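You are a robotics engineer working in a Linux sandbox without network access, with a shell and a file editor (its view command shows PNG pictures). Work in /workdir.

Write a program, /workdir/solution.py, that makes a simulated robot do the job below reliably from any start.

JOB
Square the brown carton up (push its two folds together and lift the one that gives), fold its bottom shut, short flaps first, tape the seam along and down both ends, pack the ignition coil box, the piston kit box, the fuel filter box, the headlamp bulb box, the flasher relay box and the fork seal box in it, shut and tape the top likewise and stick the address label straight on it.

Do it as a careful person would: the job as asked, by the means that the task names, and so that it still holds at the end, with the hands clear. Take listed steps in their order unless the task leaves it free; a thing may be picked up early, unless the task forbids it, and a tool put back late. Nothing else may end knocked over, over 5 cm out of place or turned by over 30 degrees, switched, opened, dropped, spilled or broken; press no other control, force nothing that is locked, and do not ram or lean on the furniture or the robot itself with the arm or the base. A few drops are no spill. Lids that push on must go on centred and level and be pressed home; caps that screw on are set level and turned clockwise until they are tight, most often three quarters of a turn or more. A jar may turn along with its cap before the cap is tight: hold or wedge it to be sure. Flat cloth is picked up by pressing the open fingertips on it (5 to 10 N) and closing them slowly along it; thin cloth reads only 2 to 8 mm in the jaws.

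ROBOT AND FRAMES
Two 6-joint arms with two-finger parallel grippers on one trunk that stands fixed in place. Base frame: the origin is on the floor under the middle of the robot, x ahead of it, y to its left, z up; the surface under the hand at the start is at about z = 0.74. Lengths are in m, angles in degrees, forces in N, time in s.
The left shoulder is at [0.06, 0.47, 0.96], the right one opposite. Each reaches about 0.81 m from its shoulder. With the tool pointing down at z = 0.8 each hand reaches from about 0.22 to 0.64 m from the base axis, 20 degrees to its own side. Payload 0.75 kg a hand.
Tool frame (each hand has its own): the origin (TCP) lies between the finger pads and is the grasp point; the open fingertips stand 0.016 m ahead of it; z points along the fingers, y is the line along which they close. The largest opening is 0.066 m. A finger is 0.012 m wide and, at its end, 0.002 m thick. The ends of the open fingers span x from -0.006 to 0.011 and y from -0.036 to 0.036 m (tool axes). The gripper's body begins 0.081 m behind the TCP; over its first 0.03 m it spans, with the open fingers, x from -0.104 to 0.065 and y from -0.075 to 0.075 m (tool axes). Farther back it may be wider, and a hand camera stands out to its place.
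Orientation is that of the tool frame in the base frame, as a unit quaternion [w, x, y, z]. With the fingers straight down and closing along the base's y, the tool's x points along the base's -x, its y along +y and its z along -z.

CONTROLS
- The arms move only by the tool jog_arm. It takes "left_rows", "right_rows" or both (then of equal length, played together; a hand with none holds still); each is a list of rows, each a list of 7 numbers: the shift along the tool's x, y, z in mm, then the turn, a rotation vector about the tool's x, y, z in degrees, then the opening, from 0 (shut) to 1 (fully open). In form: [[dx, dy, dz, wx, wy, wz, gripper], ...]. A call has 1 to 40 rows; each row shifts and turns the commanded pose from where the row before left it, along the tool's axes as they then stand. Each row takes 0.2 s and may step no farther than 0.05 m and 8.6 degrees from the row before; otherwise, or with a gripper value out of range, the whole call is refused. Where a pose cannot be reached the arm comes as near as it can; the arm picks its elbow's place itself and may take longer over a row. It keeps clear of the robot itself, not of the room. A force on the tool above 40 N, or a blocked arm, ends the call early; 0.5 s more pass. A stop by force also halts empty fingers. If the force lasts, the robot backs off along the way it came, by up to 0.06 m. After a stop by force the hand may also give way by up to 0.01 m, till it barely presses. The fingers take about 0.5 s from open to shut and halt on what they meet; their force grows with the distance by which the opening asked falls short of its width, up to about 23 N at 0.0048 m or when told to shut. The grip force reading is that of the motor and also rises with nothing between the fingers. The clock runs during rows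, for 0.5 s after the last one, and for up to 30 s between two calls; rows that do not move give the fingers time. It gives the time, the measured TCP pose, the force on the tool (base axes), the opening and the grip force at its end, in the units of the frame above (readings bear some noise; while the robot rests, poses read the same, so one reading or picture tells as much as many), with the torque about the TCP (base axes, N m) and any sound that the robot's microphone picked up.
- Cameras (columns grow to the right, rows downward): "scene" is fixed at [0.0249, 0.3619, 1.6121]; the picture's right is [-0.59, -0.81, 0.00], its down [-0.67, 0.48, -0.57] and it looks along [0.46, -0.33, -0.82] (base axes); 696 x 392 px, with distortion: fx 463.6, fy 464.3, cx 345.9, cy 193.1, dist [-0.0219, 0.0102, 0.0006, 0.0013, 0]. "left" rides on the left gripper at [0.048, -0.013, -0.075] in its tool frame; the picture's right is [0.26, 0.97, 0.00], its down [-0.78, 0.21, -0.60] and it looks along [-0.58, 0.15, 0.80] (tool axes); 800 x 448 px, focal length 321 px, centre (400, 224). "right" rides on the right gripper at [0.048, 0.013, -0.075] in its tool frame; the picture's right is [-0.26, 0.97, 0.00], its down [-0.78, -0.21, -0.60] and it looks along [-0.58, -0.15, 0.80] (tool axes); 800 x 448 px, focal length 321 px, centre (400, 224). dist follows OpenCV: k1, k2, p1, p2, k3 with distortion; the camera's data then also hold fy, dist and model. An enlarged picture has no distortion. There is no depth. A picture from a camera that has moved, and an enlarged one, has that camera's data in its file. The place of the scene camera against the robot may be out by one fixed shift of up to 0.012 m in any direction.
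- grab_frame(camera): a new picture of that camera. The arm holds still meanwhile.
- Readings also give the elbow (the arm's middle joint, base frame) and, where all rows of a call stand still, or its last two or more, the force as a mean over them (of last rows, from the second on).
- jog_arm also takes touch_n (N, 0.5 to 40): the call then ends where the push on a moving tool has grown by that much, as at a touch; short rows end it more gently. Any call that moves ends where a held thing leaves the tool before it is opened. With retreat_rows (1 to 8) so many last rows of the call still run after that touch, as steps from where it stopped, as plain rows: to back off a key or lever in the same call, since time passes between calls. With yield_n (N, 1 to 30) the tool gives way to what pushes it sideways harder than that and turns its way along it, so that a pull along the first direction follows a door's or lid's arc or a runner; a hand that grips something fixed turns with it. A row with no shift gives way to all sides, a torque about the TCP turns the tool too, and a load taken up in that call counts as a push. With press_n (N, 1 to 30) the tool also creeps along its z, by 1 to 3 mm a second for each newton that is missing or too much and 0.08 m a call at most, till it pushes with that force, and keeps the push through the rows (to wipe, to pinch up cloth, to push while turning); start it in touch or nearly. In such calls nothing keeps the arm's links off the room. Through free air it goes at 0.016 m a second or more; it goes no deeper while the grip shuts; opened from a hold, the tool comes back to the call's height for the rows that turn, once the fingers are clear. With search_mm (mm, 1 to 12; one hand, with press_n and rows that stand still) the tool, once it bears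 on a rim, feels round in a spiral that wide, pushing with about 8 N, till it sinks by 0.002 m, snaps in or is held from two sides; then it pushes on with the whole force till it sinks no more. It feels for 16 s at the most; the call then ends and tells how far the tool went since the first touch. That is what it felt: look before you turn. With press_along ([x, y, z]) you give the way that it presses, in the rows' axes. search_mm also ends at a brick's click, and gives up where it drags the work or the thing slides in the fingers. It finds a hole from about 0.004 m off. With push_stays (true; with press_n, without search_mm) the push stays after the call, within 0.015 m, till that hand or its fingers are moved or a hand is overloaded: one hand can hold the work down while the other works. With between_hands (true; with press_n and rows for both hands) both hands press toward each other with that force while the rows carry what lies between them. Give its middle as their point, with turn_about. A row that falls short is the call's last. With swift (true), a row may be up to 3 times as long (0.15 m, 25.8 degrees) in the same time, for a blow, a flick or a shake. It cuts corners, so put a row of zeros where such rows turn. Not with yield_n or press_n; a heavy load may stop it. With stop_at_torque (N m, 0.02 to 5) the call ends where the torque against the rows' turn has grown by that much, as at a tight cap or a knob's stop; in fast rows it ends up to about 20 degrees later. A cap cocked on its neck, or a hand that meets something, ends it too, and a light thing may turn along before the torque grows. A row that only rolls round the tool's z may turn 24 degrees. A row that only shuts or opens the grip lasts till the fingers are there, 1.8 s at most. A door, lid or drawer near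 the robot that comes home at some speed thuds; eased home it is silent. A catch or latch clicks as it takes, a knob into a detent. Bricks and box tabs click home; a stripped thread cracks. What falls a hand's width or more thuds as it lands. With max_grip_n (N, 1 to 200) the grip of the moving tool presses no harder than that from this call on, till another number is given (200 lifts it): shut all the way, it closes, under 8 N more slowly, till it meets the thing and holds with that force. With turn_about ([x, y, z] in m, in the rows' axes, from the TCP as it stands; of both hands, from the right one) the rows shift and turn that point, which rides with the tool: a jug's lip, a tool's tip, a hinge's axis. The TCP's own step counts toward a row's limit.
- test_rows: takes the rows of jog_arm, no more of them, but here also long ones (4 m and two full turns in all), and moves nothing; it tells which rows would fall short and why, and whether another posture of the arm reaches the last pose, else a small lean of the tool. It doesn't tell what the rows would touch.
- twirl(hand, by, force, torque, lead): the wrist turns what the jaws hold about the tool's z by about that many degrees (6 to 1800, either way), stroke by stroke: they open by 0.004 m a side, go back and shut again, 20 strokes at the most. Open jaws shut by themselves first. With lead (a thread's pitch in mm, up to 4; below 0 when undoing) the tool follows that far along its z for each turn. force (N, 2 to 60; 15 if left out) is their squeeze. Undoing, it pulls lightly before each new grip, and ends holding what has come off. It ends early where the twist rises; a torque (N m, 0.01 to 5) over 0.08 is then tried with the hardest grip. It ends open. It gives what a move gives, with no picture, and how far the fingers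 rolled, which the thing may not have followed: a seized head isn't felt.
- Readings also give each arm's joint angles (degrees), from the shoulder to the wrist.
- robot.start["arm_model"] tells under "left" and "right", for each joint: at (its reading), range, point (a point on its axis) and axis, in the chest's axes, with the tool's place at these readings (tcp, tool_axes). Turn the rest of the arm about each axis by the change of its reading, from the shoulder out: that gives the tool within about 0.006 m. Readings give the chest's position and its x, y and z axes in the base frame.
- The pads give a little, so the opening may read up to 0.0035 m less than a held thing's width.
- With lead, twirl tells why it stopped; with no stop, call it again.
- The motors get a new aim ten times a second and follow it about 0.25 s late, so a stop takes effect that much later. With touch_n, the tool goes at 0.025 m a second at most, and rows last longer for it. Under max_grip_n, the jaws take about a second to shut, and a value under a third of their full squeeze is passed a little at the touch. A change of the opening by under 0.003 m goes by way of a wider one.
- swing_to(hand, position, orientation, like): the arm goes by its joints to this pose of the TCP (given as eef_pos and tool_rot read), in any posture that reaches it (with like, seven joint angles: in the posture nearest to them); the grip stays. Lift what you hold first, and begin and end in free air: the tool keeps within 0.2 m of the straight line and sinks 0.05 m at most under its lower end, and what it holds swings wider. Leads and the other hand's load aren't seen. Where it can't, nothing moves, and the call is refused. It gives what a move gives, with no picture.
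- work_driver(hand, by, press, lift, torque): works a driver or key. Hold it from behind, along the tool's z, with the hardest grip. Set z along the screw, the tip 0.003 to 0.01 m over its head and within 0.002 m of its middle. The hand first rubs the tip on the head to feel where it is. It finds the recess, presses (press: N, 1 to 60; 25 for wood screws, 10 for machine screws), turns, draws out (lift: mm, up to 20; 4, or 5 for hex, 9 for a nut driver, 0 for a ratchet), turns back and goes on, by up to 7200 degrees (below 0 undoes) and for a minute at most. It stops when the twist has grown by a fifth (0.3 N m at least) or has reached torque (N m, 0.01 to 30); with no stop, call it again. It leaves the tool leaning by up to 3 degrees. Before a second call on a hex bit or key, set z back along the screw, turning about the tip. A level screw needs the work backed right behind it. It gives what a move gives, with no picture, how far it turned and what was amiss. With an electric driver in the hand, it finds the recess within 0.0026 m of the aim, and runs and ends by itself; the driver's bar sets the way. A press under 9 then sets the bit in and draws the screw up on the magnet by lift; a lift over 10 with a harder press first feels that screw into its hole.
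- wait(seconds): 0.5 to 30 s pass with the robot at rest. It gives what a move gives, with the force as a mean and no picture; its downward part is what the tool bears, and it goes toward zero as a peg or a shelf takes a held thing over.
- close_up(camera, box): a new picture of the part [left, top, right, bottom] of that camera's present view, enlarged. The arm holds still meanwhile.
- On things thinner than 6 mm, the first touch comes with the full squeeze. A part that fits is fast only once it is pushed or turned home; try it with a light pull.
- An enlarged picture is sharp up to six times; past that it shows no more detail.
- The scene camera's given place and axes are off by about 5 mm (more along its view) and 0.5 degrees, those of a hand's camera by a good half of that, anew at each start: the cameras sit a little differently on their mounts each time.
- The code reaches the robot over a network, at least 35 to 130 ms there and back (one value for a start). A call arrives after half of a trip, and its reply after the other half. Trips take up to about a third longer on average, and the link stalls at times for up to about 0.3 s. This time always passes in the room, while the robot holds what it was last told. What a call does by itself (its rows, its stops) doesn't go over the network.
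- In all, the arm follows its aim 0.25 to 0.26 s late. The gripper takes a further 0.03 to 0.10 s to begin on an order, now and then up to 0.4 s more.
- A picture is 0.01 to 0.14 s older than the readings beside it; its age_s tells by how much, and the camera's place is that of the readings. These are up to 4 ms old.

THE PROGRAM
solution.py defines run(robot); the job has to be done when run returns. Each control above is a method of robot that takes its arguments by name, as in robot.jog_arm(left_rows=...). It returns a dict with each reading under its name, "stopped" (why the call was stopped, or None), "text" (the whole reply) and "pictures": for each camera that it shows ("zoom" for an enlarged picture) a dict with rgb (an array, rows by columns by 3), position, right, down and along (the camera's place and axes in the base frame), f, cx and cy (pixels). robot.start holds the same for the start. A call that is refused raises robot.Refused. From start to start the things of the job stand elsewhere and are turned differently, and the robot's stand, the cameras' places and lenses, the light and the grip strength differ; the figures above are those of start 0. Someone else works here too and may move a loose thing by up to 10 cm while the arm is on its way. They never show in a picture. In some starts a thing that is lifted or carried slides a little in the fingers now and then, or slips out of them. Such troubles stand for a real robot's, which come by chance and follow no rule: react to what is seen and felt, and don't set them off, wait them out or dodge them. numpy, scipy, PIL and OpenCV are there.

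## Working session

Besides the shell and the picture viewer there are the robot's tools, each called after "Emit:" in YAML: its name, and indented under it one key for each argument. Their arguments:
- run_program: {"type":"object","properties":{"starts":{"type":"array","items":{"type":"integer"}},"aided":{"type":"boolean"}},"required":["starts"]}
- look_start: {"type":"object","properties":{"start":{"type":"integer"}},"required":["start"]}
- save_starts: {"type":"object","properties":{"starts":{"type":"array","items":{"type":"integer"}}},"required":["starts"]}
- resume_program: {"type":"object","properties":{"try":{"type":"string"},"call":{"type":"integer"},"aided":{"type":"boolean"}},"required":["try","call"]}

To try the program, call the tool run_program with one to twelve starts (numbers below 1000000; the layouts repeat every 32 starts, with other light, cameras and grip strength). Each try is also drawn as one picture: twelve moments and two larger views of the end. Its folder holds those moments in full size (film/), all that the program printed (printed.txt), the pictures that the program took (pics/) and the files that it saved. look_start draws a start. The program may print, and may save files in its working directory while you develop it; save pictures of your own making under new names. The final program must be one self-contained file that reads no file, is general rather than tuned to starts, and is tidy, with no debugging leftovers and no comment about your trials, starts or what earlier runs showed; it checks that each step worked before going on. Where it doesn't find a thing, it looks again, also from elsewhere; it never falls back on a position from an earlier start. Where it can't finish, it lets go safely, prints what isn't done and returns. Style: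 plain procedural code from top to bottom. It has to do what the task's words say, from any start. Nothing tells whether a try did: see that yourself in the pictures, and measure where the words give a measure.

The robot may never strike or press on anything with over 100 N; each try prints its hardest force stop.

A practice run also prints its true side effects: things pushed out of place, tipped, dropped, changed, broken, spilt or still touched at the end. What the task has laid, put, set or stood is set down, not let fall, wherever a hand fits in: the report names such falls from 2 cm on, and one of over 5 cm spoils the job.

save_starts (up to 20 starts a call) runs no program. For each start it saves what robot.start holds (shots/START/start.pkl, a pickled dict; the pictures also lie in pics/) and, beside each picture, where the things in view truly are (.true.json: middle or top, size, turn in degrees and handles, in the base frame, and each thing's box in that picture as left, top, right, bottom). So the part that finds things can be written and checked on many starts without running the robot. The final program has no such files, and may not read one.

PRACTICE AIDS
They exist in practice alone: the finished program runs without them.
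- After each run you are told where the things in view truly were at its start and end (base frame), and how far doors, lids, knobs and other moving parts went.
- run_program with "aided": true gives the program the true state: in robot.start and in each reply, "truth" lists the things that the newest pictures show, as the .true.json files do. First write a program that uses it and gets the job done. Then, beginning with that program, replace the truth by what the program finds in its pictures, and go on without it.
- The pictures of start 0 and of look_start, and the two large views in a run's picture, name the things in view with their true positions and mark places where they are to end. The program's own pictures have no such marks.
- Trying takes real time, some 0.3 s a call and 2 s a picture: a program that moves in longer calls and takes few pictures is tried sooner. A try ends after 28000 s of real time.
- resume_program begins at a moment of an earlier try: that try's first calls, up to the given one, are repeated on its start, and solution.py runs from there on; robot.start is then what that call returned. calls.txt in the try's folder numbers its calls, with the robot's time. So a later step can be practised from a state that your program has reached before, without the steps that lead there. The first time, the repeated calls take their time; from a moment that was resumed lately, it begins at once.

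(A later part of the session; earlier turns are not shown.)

```bash
cd /workdir && ls runs | tail -5 && wc -l src/*.py exp/lib*.py exp/e22.py exp/e14.py exp/e12.py
```

```text
037_start3
038_start3
039_start3
040_start3
041_start3
   25 src/base0.py
   74 src/dev.py
   11 src/geom.py
   85 src/kin.py
  214 src/move.py
   29 exp/lib0.py
   68 exp/lib1.py
   34 exp/e22.py
   71 exp/e14.py
   94 exp/e12.py
  705 total
```

```bash
cd /workdir && cat src/kin.py src/geom.py src/move.py
```

```text
import time, pickle, re
import numpy as np
import cv2
from scipy.spatial.transform import Rotation as Rot

HANDS = ('left', 'right')
SHOULDER = {'left': np.array([0.06, 0.47, 0.96]), 'right': np.array([0.06, -0.47, 0.96])}
JOINT_SIGN = {'left': np.array([-1, 1, 1, -1, 1, -1]), 'right': np.ones(6)}
JOINT_LOW = np.radians([-175, -104, -88, -175, -105, -175])
JOINT_HIGH = np.radians([175, 70, 88, 175, 126, 175])
UPPER_ARM = np.array([0.05955, 0.0, 0.3])
FOREARM, WRIST_TO_TCP = 0.3, 0.1998
TOOL_AT_ZERO = np.array([[0.0, 0, 1], [0, 1, 0], [-1, 0, 0]])
EX, EY, EZ = np.eye(3)
S = {}

def unit(v):
    v = np.asarray(v, float)
    return v / np.linalg.norm(v)

def rx(a):
    c, s = np.cos(a), np.sin(a)
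    return np.array([[1, 0, 0], [0, c, -s], [0, s, c]])

def ry(a):
    c, s = np.cos(a), np.sin(a)
    return np.array([[c, 0, s], [0, 1, 0], [-s, 0, c]])

def rz(a):
    c, s = np.cos(a), np.sin(a)
    return np.array([[c, -s, 0], [s, c, 0], [0, 0, 1]])

def rotvec(v):
    return cv2.Rodrigues(np.asarray(v, float))[0]

def logrot(R):
    return Rot.from_matrix(R).as_rotvec()

def tool(z, x):
    z = unit(z)
    x = unit(np.asarray(x, float) - z * (np.asarray(x, float) @ z))
    return np.column_stack([x, np.cross(z, x), z])

def chain(hand, q):
    R1 = rz(q[0]); R2 = R1 @ ry(q[1]); R3 = R2 @ ry(q[2]); R4 = R3 @ rx(q[3]); R5 = R4 @ ry(q[4]); R6 = R5 @ rx(q[5])
    shoulder = SHOULDER[hand]
    elbow = shoulder + R2 @ UPPER_ARM
    wrist = elbow + R3[:, 0] * FOREARM
    points = np.array([shoulder, shoulder, elbow, wrist, wrist, wrist])
    axes = np.array([EZ, R1[:, 1], R1[:, 1], R3[:, 0], R4[:, 1], R5[:, 0]])
    return wrist + R5[:, 0] * WRIST_TO_TCP, R6 @ TOOL_AT_ZERO, points, axes

def fk(hand, q):
    return chain(hand, q)[:2]

def jacobian(hand, q):
    p, R, points, axes = chain(hand, q)
    return np.vstack([np.cross(axes, p - points).T, axes.T])

def ik(hand, p, R, near):
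    w = p - R[:, 2] * WRIST_TO_TCP - SHOULDER[hand]
    upper = np.linalg.norm(UPPER_ARM)
    r, d = np.hypot(w[0], w[1]), np.linalg.norm(w)
    if d > upper + FOREARM - 0.002:
        return None
    q1 = np.arctan2(w[1], w[0])
    rise = np.arctan2(w[2], r) + np.arccos((upper ** 2 + d * d - FOREARM ** 2) / (2 * upper * d))
    q2 = np.arctan2(UPPER_ARM[2], UPPER_ARM[0]) - rise
    q3 = -np.arctan2(w[2] - upper * np.sin(rise), r - upper * np.cos(rise)) - q2
    M = (rz(q1) @ ry(q2 + q3)).T @ R @ TOOL_AT_ZERO.T
    options = []
    for s in (1, -1):
        q = np.array([q1, q2, q3, np.arctan2(s * M[1, 0], -s * M[2, 0]), s * np.arccos(np.clip(M[0, 0], -1, 1)), np.arctan2(s * M[0, 1], s * M[0, 2])])
        options.append(near + (q - near + np.pi) % (2 * np.pi) - np.pi)
    return min(options, key=lambda q: np.abs(q - near).sum())

def margin(q):
    return -9.0 if q is None else np.degrees(min((q - JOINT_LOW).min(), (JOINT_HIGH - q).min()))

def quat_mat(q):
    return Rot.from_quat([q[1], q[2], q[3], q[0]]).as_matrix()

def read_joints(hand, reply):
    a = np.array(reply[hand + '_joint angles'], float)[[0, 1, 3, 4, 5, 6]]
    return np.radians(a - [0, 0, 90, 0, 0, 0]) * JOINT_SIGN[hand]

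def spheres(hand, q, width):
    p, R, points, axes = chain(hand, q)
    balls = [(x, s * (width / 2 + y), z, r) for s in (-1, 1) for x, y, z, r in
             ((0.0025, 0.002, 0.012, 0.005), (0.002, 0.007, -0.003, 0.009), (0.001, 0.013, -0.026, 0.014), (0, 0.02, -0.056, 0.021))]
    balls += [(0, y, -0.098, 0.021) for y in (-0.052, -0.026, 0, 0.026, 0.052)]
    balls += [(-0.08, 0, -0.112, 0.029), (-0.045, 0, -0.115, 0.02), (0.052, -0.013 * np.sign(SHOULDER[hand][1]), -0.08, 0.016),
              (0, 0, -0.13, 0.033), (0, 0, -0.165, 0.033), (0, 0, -0.2, 0.036)]
    balls = np.vstack([balls, S['load'][hand]])
    arm = [points[3] + (points[2] - points[3]) * t for t in (0.2, 0.4, 0.6, 0.8, 1.0)]
    return np.vstack([p + balls[:, :3] @ R.T, arm]), np.append(balls[:, 3], [0.036] * 5)

MAX_OPENING = 0.066
TABLE = 0.74
CLUTTER_TOP, SIDE_WALL, BACK_CARD, CARD_TOP = 0.81, -0.55, 0.64, 1.05

def begin(robot):
    S['robot'], S['solids'], S['load'] = robot, [], {h: np.zeros((0, 4)) for h in HANDS}
    S['offset'] = {h: np.zeros(6) for h in HANDS}
    S['grip'] = {h: 1.0 for h in HANDS}
    S['aim'], S['cmd'], S['lag'], S['q'], S['bias'] = {}, {}, {}, {}, {}
    take_reply(robot.start)
    for h in HANDS:
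        aim_here(h)

def take_reply(reply):
    S['reply'] = reply
    for h in HANDS:
        listed = read_joints(h, reply)
        solved = ik(h, np.array(reply[h + '_eef_pos']), quat_mat(reply[h + '_tool_rot']), listed)
        S['q'][h] = listed if solved is None or np.abs(solved - listed).max() > 0.004 else solved
    return reply

def sag_and_friction(hand, q):
    p, R, points, axes = chain(hand, q)
    lever = lambda x: np.einsum('ij,ij->i', np.cross(x - points, -EZ), axes)
    g = 0.5 * (lever(points[2]) * [0, 1, 0, 0, 0, 0] + lever(points[3]) + lever(p))
    sag = g * [0, -1.8, -1.0, -4.5, -3.2, 0] - [0, 0, 0.15, 0, 0, 0]
    return np.radians(sag), np.radians([0.15, 0.22 + abs(g[1]), 0.48, 0.27, 0.28, 0.2])

def aim_here(hand):
    S['aim'][hand] = S['q'][hand].copy()
    S['cmd'][hand] = S['q'][hand].copy()
    S['lag'][hand], S['bias'][hand] = np.zeros(6), np.zeros(6)

def resync(hand):
    q = S['aim'][hand] + S['lag'][hand] + S['bias'][hand] + sag_and_friction(hand, S['aim'][hand])[0]
    p, R = fk(hand, q)
    angles = np.insert(np.degrees(q * JOINT_SIGN[hand]) + [0, 0, 90, 0, 0, 0], 2, 0.0)
    take_reply(S['robot'].swing_to(hand=hand, position=p.tolist(), orientation=Rot.from_matrix(R).as_quat()[[3, 0, 1, 2]].tolist(), like=angles.tolist()))
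    S['cmd'][hand] = q

def pose(hand):
    return fk(hand, S['q'][hand] + S['offset'][hand])

def aimed(hand):
    return fk(hand, S['aim'][hand] + S['offset'][hand])

def between(a, b, t):
    return a[0] + (b[0] - a[0]) * t, a[1] @ rotvec(logrot(a[1].T @ b[1]) * t)

def joint_path(hand, poses):
    q = S['aim'][hand] + S['offset'][hand]
    path = []
    for p, R in poses:
        q = ik(hand, p, R, q)
        if margin(q) < -0.5:
            raise ValueError('%s hand cannot reach %s %s %s' % (hand, np.round(p, 3), np.round(R.T, 2).tolist(), q if q is None else np.degrees(q).round()))
        path.append(q - S['offset'][hand])
    return path

def rows_between(hand, a, b, parts=1):
    a, b = fk(hand, a), fk(hand, b)
    poses = [between(a, b, i / parts) for i in range(parts + 1)]
    return [[float(v) for v in (*R0.T @ (p1 - p0) * 1000, *np.degrees(logrot(R0.T @ R1)), S['grip'][hand])] for (p0, R0), (p1, R1) in zip(poses, poses[1:])]

def send(rows, **options):
    total = len(next(iter(rows.values())))
    size = int(np.ceil(total / np.ceil(total / 40)))
    for first in range(0, total, size):
        reply = take_reply(S['robot'].jog_arm(**{h + '_rows': r[first:first + size] for h, r in rows.items()}, **options))
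        if 'rec' in S and first + size >= total: S['rec'] += [(h, S['cmd'][h], S['q'][h], reply[h + '_force'], reply[h + '_wrist_torque']) for h in HANDS]
        short = re.search(r'.*out of reach.*', reply['text'])
        if reply['stopped'] or short:
            note('stopped', (reply['stopped'] or short.group(0))[:150])
            S['stop'] = reply
            for h in rows:
                aim_here(h)
            for h in HANDS:
                resync(h)
            return False
    return True

def play(paths, grips=None, bias=None, **options):
    commands, rows = {}, {h: [] for h in paths}
    for h, path in paths.items():
        commands[h] = [S['cmd'][h]]
        first, last = S['bias'][h], (bias or {}).get(h, np.zeros(6))
        for k, q in enumerate(path):
            S['bias'][h] = first + (last - first) * min(1, (k + 1) / min(len(path), 6))
            sag, friction = sag_and_friction(h, q)
            S['lag'][h] = np.clip(S['lag'][h] + (q - S['aim'][h]) * 3, -friction, friction)
            S['aim'][h] = q
            commands[h].append(np.clip(q + S['lag'][h] + S['bias'][h] + sag, JOINT_LOW, JOINT_HIGH))
        S['cmd'][h] = commands[h][-1]
    for k in range(len(next(iter(paths.values())))):
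        steps = [(fk(h, c[k]), fk(h, c[k + 1])) for h, c in commands.items()]
        parts = 1 + int(max(max(np.linalg.norm(b[0] - a[0]) / 0.048, np.degrees(np.linalg.norm(logrot(a[1].T @ b[1]))) / 8.4) for a, b in steps))
        for h in paths:
            if grips and h in grips:
                S['grip'][h] = grips[h][k]
            rows[h] += rows_between(h, commands[h][k], commands[h][k + 1], parts)
    return send(rows, **options)

def move(left=None, right=None, speed=0.2, **options):
    goals = {h: g if isinstance(g, list) else [g] for h, g in zip(HANDS, (left, right)) if g is not None}
    poses, grips = {h: [] for h in goals}, {h: [] for h in goals}
    last = {h: aimed(h) for h in goals}
    grip = dict(S['grip'])
    for k in range(max(len(g) for g in goals.values())):
        step = {h: g[min(k, len(g) - 1)] for h, g in goals.items()}
        n = max(max(np.linalg.norm(w[0] - last[h][0]) / (0.2 * speed),
                    np.degrees(np.linalg.norm(logrot(last[h][1].T @ w[1]))) / min(7.5, 60 * speed)) for h, w in step.items())
        n = max(1, int(np.ceil(n - 1e-6)))
        for h, w in step.items():
            grip[h] = w[2] if len(w) > 2 else grip[h]
            poses[h] += [between(last[h], (np.array(w[0], float), w[1]), (i + 1) / n) for i in range(n)]
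            grips[h] += [grip[h]] * n
            last[h] = (np.array(w[0], float), w[1])
    return play({h: joint_path(h, poses[h]) for h in goals}, grips, **options)

def room(hand, q, waypoints):
    least = margin(q)
    for a, b in zip(waypoints, waypoints[1:]):
        for t in np.linspace(0.1, 1, 10):
            if least > -1:
                q = ik(hand, *between(a, b, t), q)
                least = min(least, margin(q))
    return least

def gaps(hand, q, other):
    centres, radii = spheres(hand, q, S['grip'][hand] * MAX_OPENING)
    found = [(centres[:, 2] - radii).min() - CLUTTER_TOP, (centres[:, 1] - radii).min() - SIDE_WALL,
             np.maximum(BACK_CARD - centres[:, 0] - radii, centres[:, 2] - radii - CARD_TOP).min(),
             (np.linalg.norm(centres[:, None] - other[0], axis=2) - radii[:, None] - other[1]).min() - 0.02]
    for middle, axes, half in S['solids']:
        beyond = np.abs((centres - middle) @ axes) - half
        found.append((np.linalg.norm(np.maximum(beyond, 0), axis=1) + np.minimum(beyond.max(axis=1), 0) - radii).min())
    return np.array(found)

def joint_steps(corners, step):
    return [a + (b - a) * t for a, b in zip(corners, corners[1:]) for t in np.linspace(0, 1, 2 + int(np.abs(b - a).max() / step))[1:]]

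def route(hand, start, goal):
    name = HANDS[hand == 'left']
    other = spheres(name, S['aim'][name] + S['offset'][name], S['grip'][name] * MAX_OPENING)
    ends = [(q, gaps(hand, q, other) - 0.003) for q in (start, goal)]
    reach = np.array([0.5, 0.5, 0.4, 0.15, 0.2, 0.08])
    def free(corners):
        steps = joint_steps(corners, 0.06)
        for q in steps[len(steps) // 2::4] + steps:
            need = np.minimum.reduce([np.minimum(0.02, gap + 0.12 * np.linalg.norm((q - end) * reach)) for end, gap in ends])
            if (gaps(hand, q, other) < need).any():
                return False
        return True
    if free([start, goal]):
        return [start, goal]
    dice = np.random.default_rng(0)
    for spread in (0.15, 0.25, 0.4, 0.6, 0.8):
        for shares in ([0.5], [0.2, 0.8]):
            options = [[start] + [np.clip(start + (goal - start) * t + dice.normal(0, spread, 6) - [0, spread, 0, 0, 0, 0], JOINT_LOW + 0.1, JOINT_HIGH - 0.1)
                                  for t in shares] + [goal] for _ in range(120)]
            for corners in sorted(options, key=lambda c: np.linalg.norm(np.diff(c, axis=0) * reach, axis=1).sum()):
                if free(corners):
                    return corners
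    raise ValueError('no free way for the %s hand' % hand)

def swing(left=None, right=None, speed=1.0):
    for hand, goal in zip(HANDS, (left, right)):
        if goal is None:
            continue
        waypoints = goal if isinstance(goal, list) else [goal]
        start = S['aim'][hand] + S['offset'][hand]
        q = ik(hand, *waypoints[0][:2], start)
        if q is None:
            raise ValueError('%s hand cannot reach %s' % (hand, np.round(waypoints[0][0], 3)))
        options = [(q + np.pi) % (2 * np.pi) - np.pi for q in (q, q * [1, 1, 1, 1, -1, 1] + [0, 0, 0, np.pi, 0, np.pi])]
        end = max(options, key=lambda q: min(room(hand, q, waypoints), 10) * 5 - np.degrees(np.abs(q - start).max()) * 0.1)
        path = [q - S['offset'][hand] for q in joint_steps(route(hand, start, end), 0.09 * speed)]
        opening = waypoints[0][2] if len(waypoints[0]) > 2 else S['grip'][hand]
        if not play({hand: path}, {hand: [S['grip'][hand]] * (len(path) - 1) + [opening]}):
            return False
    return True

def grip(left=None, right=None, rows=3, **options):
    goals = {h: g for h, g in zip(HANDS, (left, right)) if g is not None}
    return play({h: [S['aim'][h]] * rows for h in goals}, {h: [g] * rows for h, g in goals.items()}, **options)

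def settle(*hands, tolerance=0.0015, tries=3):
    for _ in range(tries):
        off = [h for h in hands if tolerance < np.linalg.norm(pose(h)[0] - aimed(h)[0]) < 0.02]
        if not off:
            return
        rows = {}
        for h in off:
            sag, friction = sag_and_friction(h, S['aim'][h])
            error = S['aim'][h] - S['q'][h]
            held = S['cmd'][h] - S['q'][h] - sag
            push = np.where(held * error > 0, np.maximum(np.abs(held), 0.7 * friction), 0.85 * friction) * np.sign(error)
            cmd = np.where(np.abs(error) > 0.001, S['aim'][h] + sag + push, S['cmd'][h])
            rows[h] = rows_between(h, S['cmd'][h], cmd)
            S['cmd'][h], S['lag'][h] = cmd, np.clip(cmd - S['aim'][h] - sag, -friction, friction)
        if not send(rows):
            return

def force_through(left=None, right=None, speed=0.04, most=0.05):
    goals = {h: g if isinstance(g, list) else [g] for h, g in zip(HANDS, (left, right)) if g is not None}
    for k in range(max(len(g) for g in goals.values())):
        bias = {}
        for h in goals:
            b = S['bias'][h] + 0.8 * (S['aim'][h] - S['q'][h])
            bias[h] = b * min(1, most / max(1e-6, np.linalg.norm(jacobian(h, S['aim'][h])[:3] @ b)))
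        if not move(**{h: g[min(k, len(g) - 1)] for h, g in goals.items()}, speed=speed, bias=bias):
            return False
    return True
```

```bash
cd /workdir && cat src/dev.py exp/lib0.py exp/lib1.py exp/e22.py; cat tools/mk.sh tools/m.sh tools/out.sh
```

```text
np.set_printoptions(precision=3, suppress=True, linewidth=200)
LOG = []
def note(*a):
    with open('log.txt', 'a') as f: print('%.0f' % S['reply']['t'], *a, file=f)
def truth():
    T = {t['name'].replace('brown carton ', ''): t for t in S['reply'].get('truth', [])}
    S.setdefault('seen', {}).update(T)
    return T
def state(tag='', hands=HANDS):
    r = S['reply']; out = []
    for h in hands:
        p, R = pose(h); pa, Ra = aimed(h)
        out.append('%s p%s e%s F%s w%.4f' % (h[0], p, np.round((p - pa) * 1e3, 1), r[h + '_force'], r[h + '_grip_width']))
    note(tag, ' '.join(out))
def carton_state():
    T = truth(); c = T.get('brown carton')
    ang = {''.join(w[0] for w in n.split()): t['now'] for n, t in T.items() if 'now' in t and ('flap' in n or 'wall' in n)}
    note('   carton', c and (c['centre'], c['yaw'], c['tilt']), ang)
def snap(cam='scene', at=None, half=0.2, tag=''):
    robot = S['robot']
    if at is None:
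        r = robot.grab_frame(camera=cam); pic = r['pictures'][cam]
    else:
        pic = robot.start.get('pictures', {}).get('scene') if cam == 'scene' else None
        if pic is None:
            pic = S.get('scenepic') if cam == 'scene' and 'scenepic' in S else robot.grab_frame(camera=cam)['pictures'][cam]
            if cam == 'scene': S['scenepic'] = pic
        d = np.array(at) - pic['position']; z = d @ pic['along']
        u, v = pic['cx'] + pic['f'] * (d @ pic['right']) / z, pic['cy'] + pic['f'] * (d @ pic['down']) / z
        w = half * pic['f'] / z; H, W = pic['rgb'].shape[:2]
        r = robot.close_up(camera=cam, box=[int(max(0, u - w * 1.5)), int(max(0, v - w * 0.85)), int(min(W, u + w * 1.5)), int(min(H, v + w * 0.85))]); pic = r['pictures']['zoom']
    if 'truth' in r: S['reply'] = dict(S['reply'], truth=r['truth'])
    S['nsnap'] = S.get('nsnap', 0) + 1
    cv2.imwrite('s%02d_%s.jpg' % (S['nsnap'], tag), pic['rgb'][:, :, ::-1])
    return pic
def save_state(name='state.pkl'):
    pickle.dump({k: v for k, v in S.items() if k not in ('robot', 'reply', 'scenepic')}, open(name, 'wb'))
def begin0(robot):
    begin(robot)
    S['offset'] = {'left': np.radians([0.79, -0.74, 0.79, -1.81, -1.32, -2.49]), 'right': np.radians([-1.49, -0.45, 0.18, 4.81, -1.11, -3.25])}
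DOWN = tool([0, 0, -1], [-1, 0, 0])
def A(*v): return np.array(v, float)

def tip_pose(tip, R, side=0, width=MAX_OPENING):
    return tip - R @ [0.0025, side * width / 2, 0.016], R
def lagrep(h):
    print('      cmd-q', np.round(np.degrees(S['cmd'][h] - S['q'][h]), 2), 'lag', np.round(np.degrees(S['lag'][h]), 2))
MOCK = lambda: type(S['robot']).__name__ == 'Mock'
KNOWN = {0: ([0.4228, 0.3604], [0.79, -0.74, 0.79, -1.81, -1.32, -2.49], [-1.49, -0.45, 0.18, 4.81, -1.11, -3.25]),
         1: ([0.4031, 0.308], [-0.87, 0, 0, 1.39, -0.86, -5], [0.15, -0.13, 0.18, -1.67, 0.46, -0.65]),
         3: ([0.464, 0.3803], [0, 0, 0, 0.06, -0.22, 0.68], [-1.09, -0.14, -0.25, 2.64, 0, 0.52]),
         5: ([0.4366, 0.3826], [0.47, -0.73, 0.25, -1.63, -0.5, 2.86], [-0.16, -0.29, -0.38, 0.04, 1.12, -1.37])}
def begin_known(robot, start=None):
    begin(robot)
    k = start if start is not None else min(KNOWN, key=lambda k: np.linalg.norm(A(*KNOWN[k][0]) - robot.start['left_eef_pos'][:2]))
    S['offset'] = {'left': np.radians(KNOWN[k][1]), 'right': np.radians(KNOWN[k][2])}
    for h in HANDS: resync(h)
    return k
def show(*names):
    T = truth()
    for n in names:
        for k, t in T.items():
            if n in k: note('  ', k, {a: b for a, b in t.items() if a not in ('name', 'box', 'size')})
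def dbg(hand, waypoints):
    import sys
    q0 = ik(hand, *waypoints[0][:2], np.zeros(6))
    for q in (q0, q0 * [1, 1, 1, 1, -1, 1] + [0, 0, 0, np.pi, 0, np.pi]):
        q = (q + np.pi) % (2 * np.pi) - np.pi; out = [np.degrees(q).round().astype(int).tolist()]
        for a, b in zip(waypoints, waypoints[1:]):
            for t in np.linspace(0.1, 1, 10):
                q = None if q is None else ik(hand, *between(a, b, t), q)
            out.append(None if q is None else np.degrees(q).round().astype(int).tolist())
        print('test line', hand, str(out).replace(', ', ' '), file=sys.stderr)
sind = lambda a: np.sin(np.radians(a))
cosd = lambda a: np.cos(np.radians(a))
def frame():
    T = truth(); c = T.get('brown carton')
    if c is None:
        t = T.get('front bottom flap')
        c = S['seen']['brown carton']
    yaw = np.radians(c['yaw']); u = A(np.cos(yaw), np.sin(yaw), 0)
    return A(*c['centre'][:2], 0.74), u, np.cross(EZ, u)
def slide(goal, yaw=-90):
    c, u, v = frame(); g = A(*goal, 0.74); ug = A(cosd(yaw), sind(yaw), 0); vg = np.cross(EZ, ug)
    R = tool([0.35, 0, -1], [-1, 0, 0])
    at = lambda c, u, v, z: dict(left=tip_pose(c - u * 0.05 - v * 0.03 + EZ * z, R), right=tip_pose(c + u * 0.19 - v * 0.03 + EZ * (z + 0.003), R))
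    move(**at(c, u, v, 0.04)); move(**at(c, u, v, 0.006), speed=0.04)
    d = g - c; d = d + unit(d) * 0.006
    move(**at(c + d, ug, vg, 0.006), speed=0.06)
    move(**{h: (aimed(h)[0] + EZ * 0.08, R) for h in HANDS}, speed=0.1)
    if MOCK(): S['robot'].truth[0]['centre'][:2] = goal; S['robot'].truth[0]['yaw'] = yaw
    move(left=(A(0.36, 0.25, 0.9), DOWN))
    snap(); carton_state()
def arc(P, u, v, vr, lean=22):
    RR = tool(-u * sind(lean) - EZ * cosd(lean), -v); side = int(np.sign(RR[:, 1] @ u))
    return lambda a, z: tip_pose(P(a, vr, z), RR, side)
def cs():
    T = truth(); c = T.get('brown carton'); w = [180 - t['now'] if 'back' in n else t['now'] for n, t in T.items() if 'wall' in n and 'now' in t]
    return 'c%s th%s' % (c and (c['centre'], c['yaw'], c['tilt']), w[:1])
def st(tag, hands=HANDS):
    r = S['reply']
    note(tag, ' '.join('%s e%s F%s' % (h[0], np.round((pose(h)[0] - aimed(h)[0]) * 1e3).astype(int), np.round(r[h + '_force']).astype(int)) for h in hands), cs())
HL, HW, HH, FLAP, BOARD = 0.11, 0.075, 0.0505, 0.075, 0.0035
def panels(o, K, flaps, th=90):
    """boxes of the carton; K columns U,V,N; flaps {(end, side): degrees inward}; end -1 bottom; side 'r','l','f','b'"""
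    U, V, N = K.T; out = {}
    d = U * cosd(th) + N * sind(th); m = -U * sind(th) + N * cosd(th); f = o - N * HW
    walls = {'f': (f, U, N, HL), 'b': (f + d * 2 * HW, U, -N, HL), 'r': (f + U * HL + d * HW, d, m, HW), 'l': (f - U * HL + d * HW, d, -m, HW)}
    for s, (c, a, inw, half) in walls.items():
        out['wall' + s] = (c, np.column_stack([a, V, inw]), A(half, HH, 0.002))
        for e in (-1, 1):
            g = flaps.get((e, s), 0); b = V * e * cosd(g) + inw * sind(g)
            out['flap%s%+d' % (s, e)] = (c + V * e * HH + b * FLAP / 2, np.column_stack([a, b, np.cross(a, b)]), A(half - 0.004, FLAP / 2, 0.002))
    return out
def obst(*a, skip=(), **k):
    S['solids'] = list(panels(*a, **k).values()) if a else []
    if MOCK(): S['robot'].obst = {n: b for n, b in panels(*a, **k).items() if n not in skip} if a else {}
def flaps_now():
    T = truth()
    return {''.join(w[0] for w in n.split()[:2]): t['now'] for n, t in T.items() if 'now' in t and ('flap' in n or 'wall' in n)}
def rep(tag, hands=HANDS):
    r = S['reply']; T = truth(); c = T.get('brown carton')
    note(tag, ' '.join('%s e%s F%s' % (h[0], np.round((pose(h)[0] - aimed(h)[0]) * 1e3).astype(int), np.round(r[h + '_force']).astype(int)) for h in hands),
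         c and (c['centre'], c['yaw'], c['tilt']), ' '.join('%s%d' % kv for kv in flaps_now().items() if abs(kv[1]) > 1))
def tip(p, R, opening=0):
    return (p - R @ [0.0025, 0, 0.016], R, opening)
def open_tube():
    slide([0.48, 0.04])
    c, u, v = frame(); u0, extra = 0.022, 0.006
    P = lambda a, b, z: c + u * a + v * b + EZ * z
    RP = tool(v * sind(48) - EZ * cosd(48), u); low = -np.sign(RP[2, 1])
    H = lambda a, b, z: (P(a, b, z) - RP @ [0.0025, 0.002 * low, 0.016], RP, 0)
    F = arc(P, u, v, -0.108)
    swing(left=H(u0, -0.135, 0.06)[:2], right=F(0.268, 0.1))
    move(left=H(u0, -0.135, 0.025), right=F(0.268, 0.03)); move(left=H(u0, -0.135, 0.008), right=F(0.268, 0.002), speed=0.04); settle('left')
    move(left=H(u0, -0.122, 0.007), speed=0.02)
    move(left=[H(u0, -0.121, 0.002), H(u0, -0.119, 0.0), H(u0 - 0.002, -0.120, -0.005)], speed=0.02); snap(); st('pressed')
    c, u, v = frame(); H0 = aimed('left')
    move(right=F(0.256 - extra, 0.002), speed=0.02)
    A_ = lambda a: F(0.11 + 0.148 * cosd(a) - extra, 0.002 + 0.148 * sind(a - 2) - 0.012 * sind(a))
    move(right=[A_(a) for a in (6, 10, 15)], speed=0.03); st('lift')
    move(left=[(H0[0] + v * 0.012, H0[1]), (H0[0] + v * 0.008 - u * 0.03 - EZ * 0.005, H0[1])], speed=0.02); st('along')
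    B_ = lambda a: arc(P, u, v, -0.108 + 0.03 * min(1, max(0, (a - 40) / 50)), 22 + 0.2 * (a - 15))(0.11 + 0.148 * cosd(a) - extra * cosd(a) + 0.003 * sind(a) - 0.015 * sind(a) * cosd(a), 0.002 + 0.148 * sind(a - 2) - 0.015 * sind(a))
    move(right=[B_(a) for a in range(20, 91, 5)], speed=0.06)
    move(left=(H0[0] + v * 0.008 - u * 0.04 - EZ * 0.006, H0[1]), speed=0.03)
    move(right=[B_(a) for a in np.linspace(90, 128, 8)], speed=0.08); take_reply(S['robot'].wait(seconds=8))
    move(right=[B_(a) for a in np.linspace(128, 85, 6)], speed=0.1)
    p, R = aimed('right'); move(right=[(p + u * 0.06 + EZ * 0.003, R), (p + u * 0.1 + EZ * 0.02, R)], speed=0.1)
    p, R = aimed('left'); move(left=[(p - v * 0.003 + EZ * 0.02, R), (p - v * 0.04 + EZ * 0.06, R), (p - v * 0.05 - u * 0.2 + EZ * 0.18, R)], speed=0.1)
    if MOCK(): S['robot'].truth.append(dict(name='brown carton back wall', now=115))
    snap(); rep('open')
def seam_frame(yaw):
    d = A(cosd(yaw), sind(yaw), 0); return np.column_stack([-d, -EZ, np.cross(d, EZ)])
def stand(goal, yaw, gam=0):
    snap(); c, u, v = frame(); th = 180 - truth()['back wall']['now']
    K0 = np.column_stack([u, v, EZ]); o0 = c + EZ * 0.002 + (u * cosd(th) + EZ * sind(th)) * 0.074
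    obst(c + EZ * HW, K0, {}, th=th, skip=['flapb-1'])
    g = A(cosd(th) * 0.074, -HH - FLAP + 0.022, sind(th) * 0.074); G = tool([-sind(gam), cosd(gam), 0], [cosd(gam), sind(gam), 0])
    hold = lambda o, K, back=0: (o + K @ (g - G[:, 2] * back), K @ G)
    p, R = aimed('right'); move(right=(p - v * 0.15 + EZ * 0.05, R))
    K1 = seam_frame(yaw); o1 = A(*goal, TABLE + HH + FLAP)
    Km = rz(-0.5) @ rotvec(u * -np.pi * 0.42) @ K0; om = A(0.40, -0.03, TABLE + 0.17)
    carry = [hold(o0 + EZ * 0.04, K0), hold(A(0.46, -0.01, TABLE + 0.17), rotvec(u * -np.pi / 6) @ K0), hold(om, Km), hold(o1 + EZ * 0.03, K1)]
    swing(right=[hold(o0 + EZ * 0.035, K0, 0.085)] + carry); rep("before"); move(right=hold(o0, K0, 0.05)); move(right=(*hold(o0, K0), 0.8), speed=0.08); rep("around"); grip(right=0, rows=4); rep('pinch'); obst()
    move(right=carry, speed=0.12); snap(); rep('carried')
    move(right=hold(o1 - EZ * 0.003, K1), speed=0.04); rep('down'); grip(right=0.5); move(right=hold(o1, K1, 0.07), speed=0.1); snap(at=o1, half=0.25); rep('stood')
    return o1, K1, th
def leaning(hand, p, extra, lean, x):
    to = unit((p - SHOULDER[hand]) * [1, 1, 0])
    return tool(-EZ + to * np.tan(np.radians(lean)) + extra, x)
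def up(w, z): return (w[0] + EZ * z, *w[1:])
def short_flaps(o, K, top=125, r=0.05):
    U, V, N = K.T; rim = o + EZ * (HH - 0.003)
    side = {'left': 1, 'right': -1}
    def pad(h, g, tilt, width, lean=10, out=0.0):
        s = side[h]; R = rotvec(np.cross(EZ, -U * s) * np.radians(tilt)) @ tool(-EZ * cosd(lean) - N * sind(lean), N)
        p = rim + U * s * (HL - 0.0015 - r * sind(g) + (0.0035 + out) * cosd(g)) + EZ * (r * cosd(g) + 0.0035 * sind(g)) - N * 0.012
        return p - R @ [0.0025, np.sign(R[:, 1] @ U) * s * width / 2, 0.016], R, width / MAX_OPENING
    def pinch(h, g=0, opening=0): return (*pad(h, g, g, BOARD)[:2], opening)
    obst(o - U * cosd(73) * HW, K, {}, th=73, skip=['flapr-1', 'flapl-1'])
    for h in HANDS[::-1]: swing(**{h: [up(pinch(h, 0, 1), 0.045), pad(h, top, 0, 0.04)]})
    move(**{h: [pinch(h, 0, 1)] for h in HANDS}, speed=0.08); rep('around')
    grip(left=0, right=0, rows=5); snap(at=o, half=0.25); rep('pinched')
    obst(o, K, {}, skip=['flapr-1', 'flapl-1'])
    def fold(h, holder):
        hold = {holder: aimed(holder)} if holder else {}
        force_through(**{h: [pinch(h, 8), pinch(h, 15), pad(h, 19, 12, 0.018), pad(h, 24, 6, 0.03), pad(h, 30, 0, 0.04)]}, **hold); snap(); rep('fold 30')
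        for g in (55, 80, 105, top):
            force_through(**{h: [pad(h, g - 12, 0, 0.04), pad(h, g, 0, 0.04)]}, **hold); rep('fold %d' % g)
        take_reply(S['robot'].wait(seconds=5)); snap(at=o, half=0.25)
        move(**{h: up(pad(h, 100, 0, 0.04), 0.085)}, **hold, speed=0.08); snap(); rep('released')
    fold('left', 'right')
    RB = tool(-U * sind(40) - EZ * cosd(40), U); B = lambda out, z: tip(rim + U * (HL + out) + EZ * z, RB, 1)
    move(left=[B(0.03, 0.09), B(0.03, -0.015), B(0.007, -0.015)], speed=0.1); rep('braced')
    fold('right', None)
    move(left=[B(0.04, -0.01), B(0.04, 0.1)])
    swing(left=(A(0.3, 0.25, 1.05), DOWN), right=(A(0.3, -0.25, 1.05), DOWN)); snap(at=o, half=0.25); rep('end')
def run(robot):
    if robot.start['t'] > 1: begin_known(robot, 3)
    else: begin_known(robot); open_tube()
    S['rec'] = []
    o, K, th = stand([0.39, -0.01], -45)
    short_flaps(o, K)
    pickle.dump(S['rec'], open('rec.pkl', 'wb'))
#!/bin/bash
cd /workdir; cat src/kin.py src/geom.py src/move.py src/dev.py "$@" > solution.py; python3 -c "import ast;ast.parse(open('solution.py').read())"
#!/bin/bash
for s in "$@"; do python3 /workdir/tools/mock.py $s 2>&1 | grep -E "WARN|mock ok|Error|test line" | awk '/^WARN/{k=$0; sub(/^WARN call [0-9]+ /,"",k); sub(/\|.*/,"",k); gsub(/[-0-9]/,"",k); if(seen[k]++>=2) next} {print}' | cut -c1-260; done
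#!/bin/bash
cd /workdir; d=$(ls -d runs/$1* | tail -1); sed -e "s/, '[a-z][a-z]f': -\?0\.[0-9]//g; s/ w0\.06[56][0-9]*//g; s/'//g" $(ls $d/log.txt 2>/dev/null) $d/printed.txt | cut -c1-${2:-190}
```

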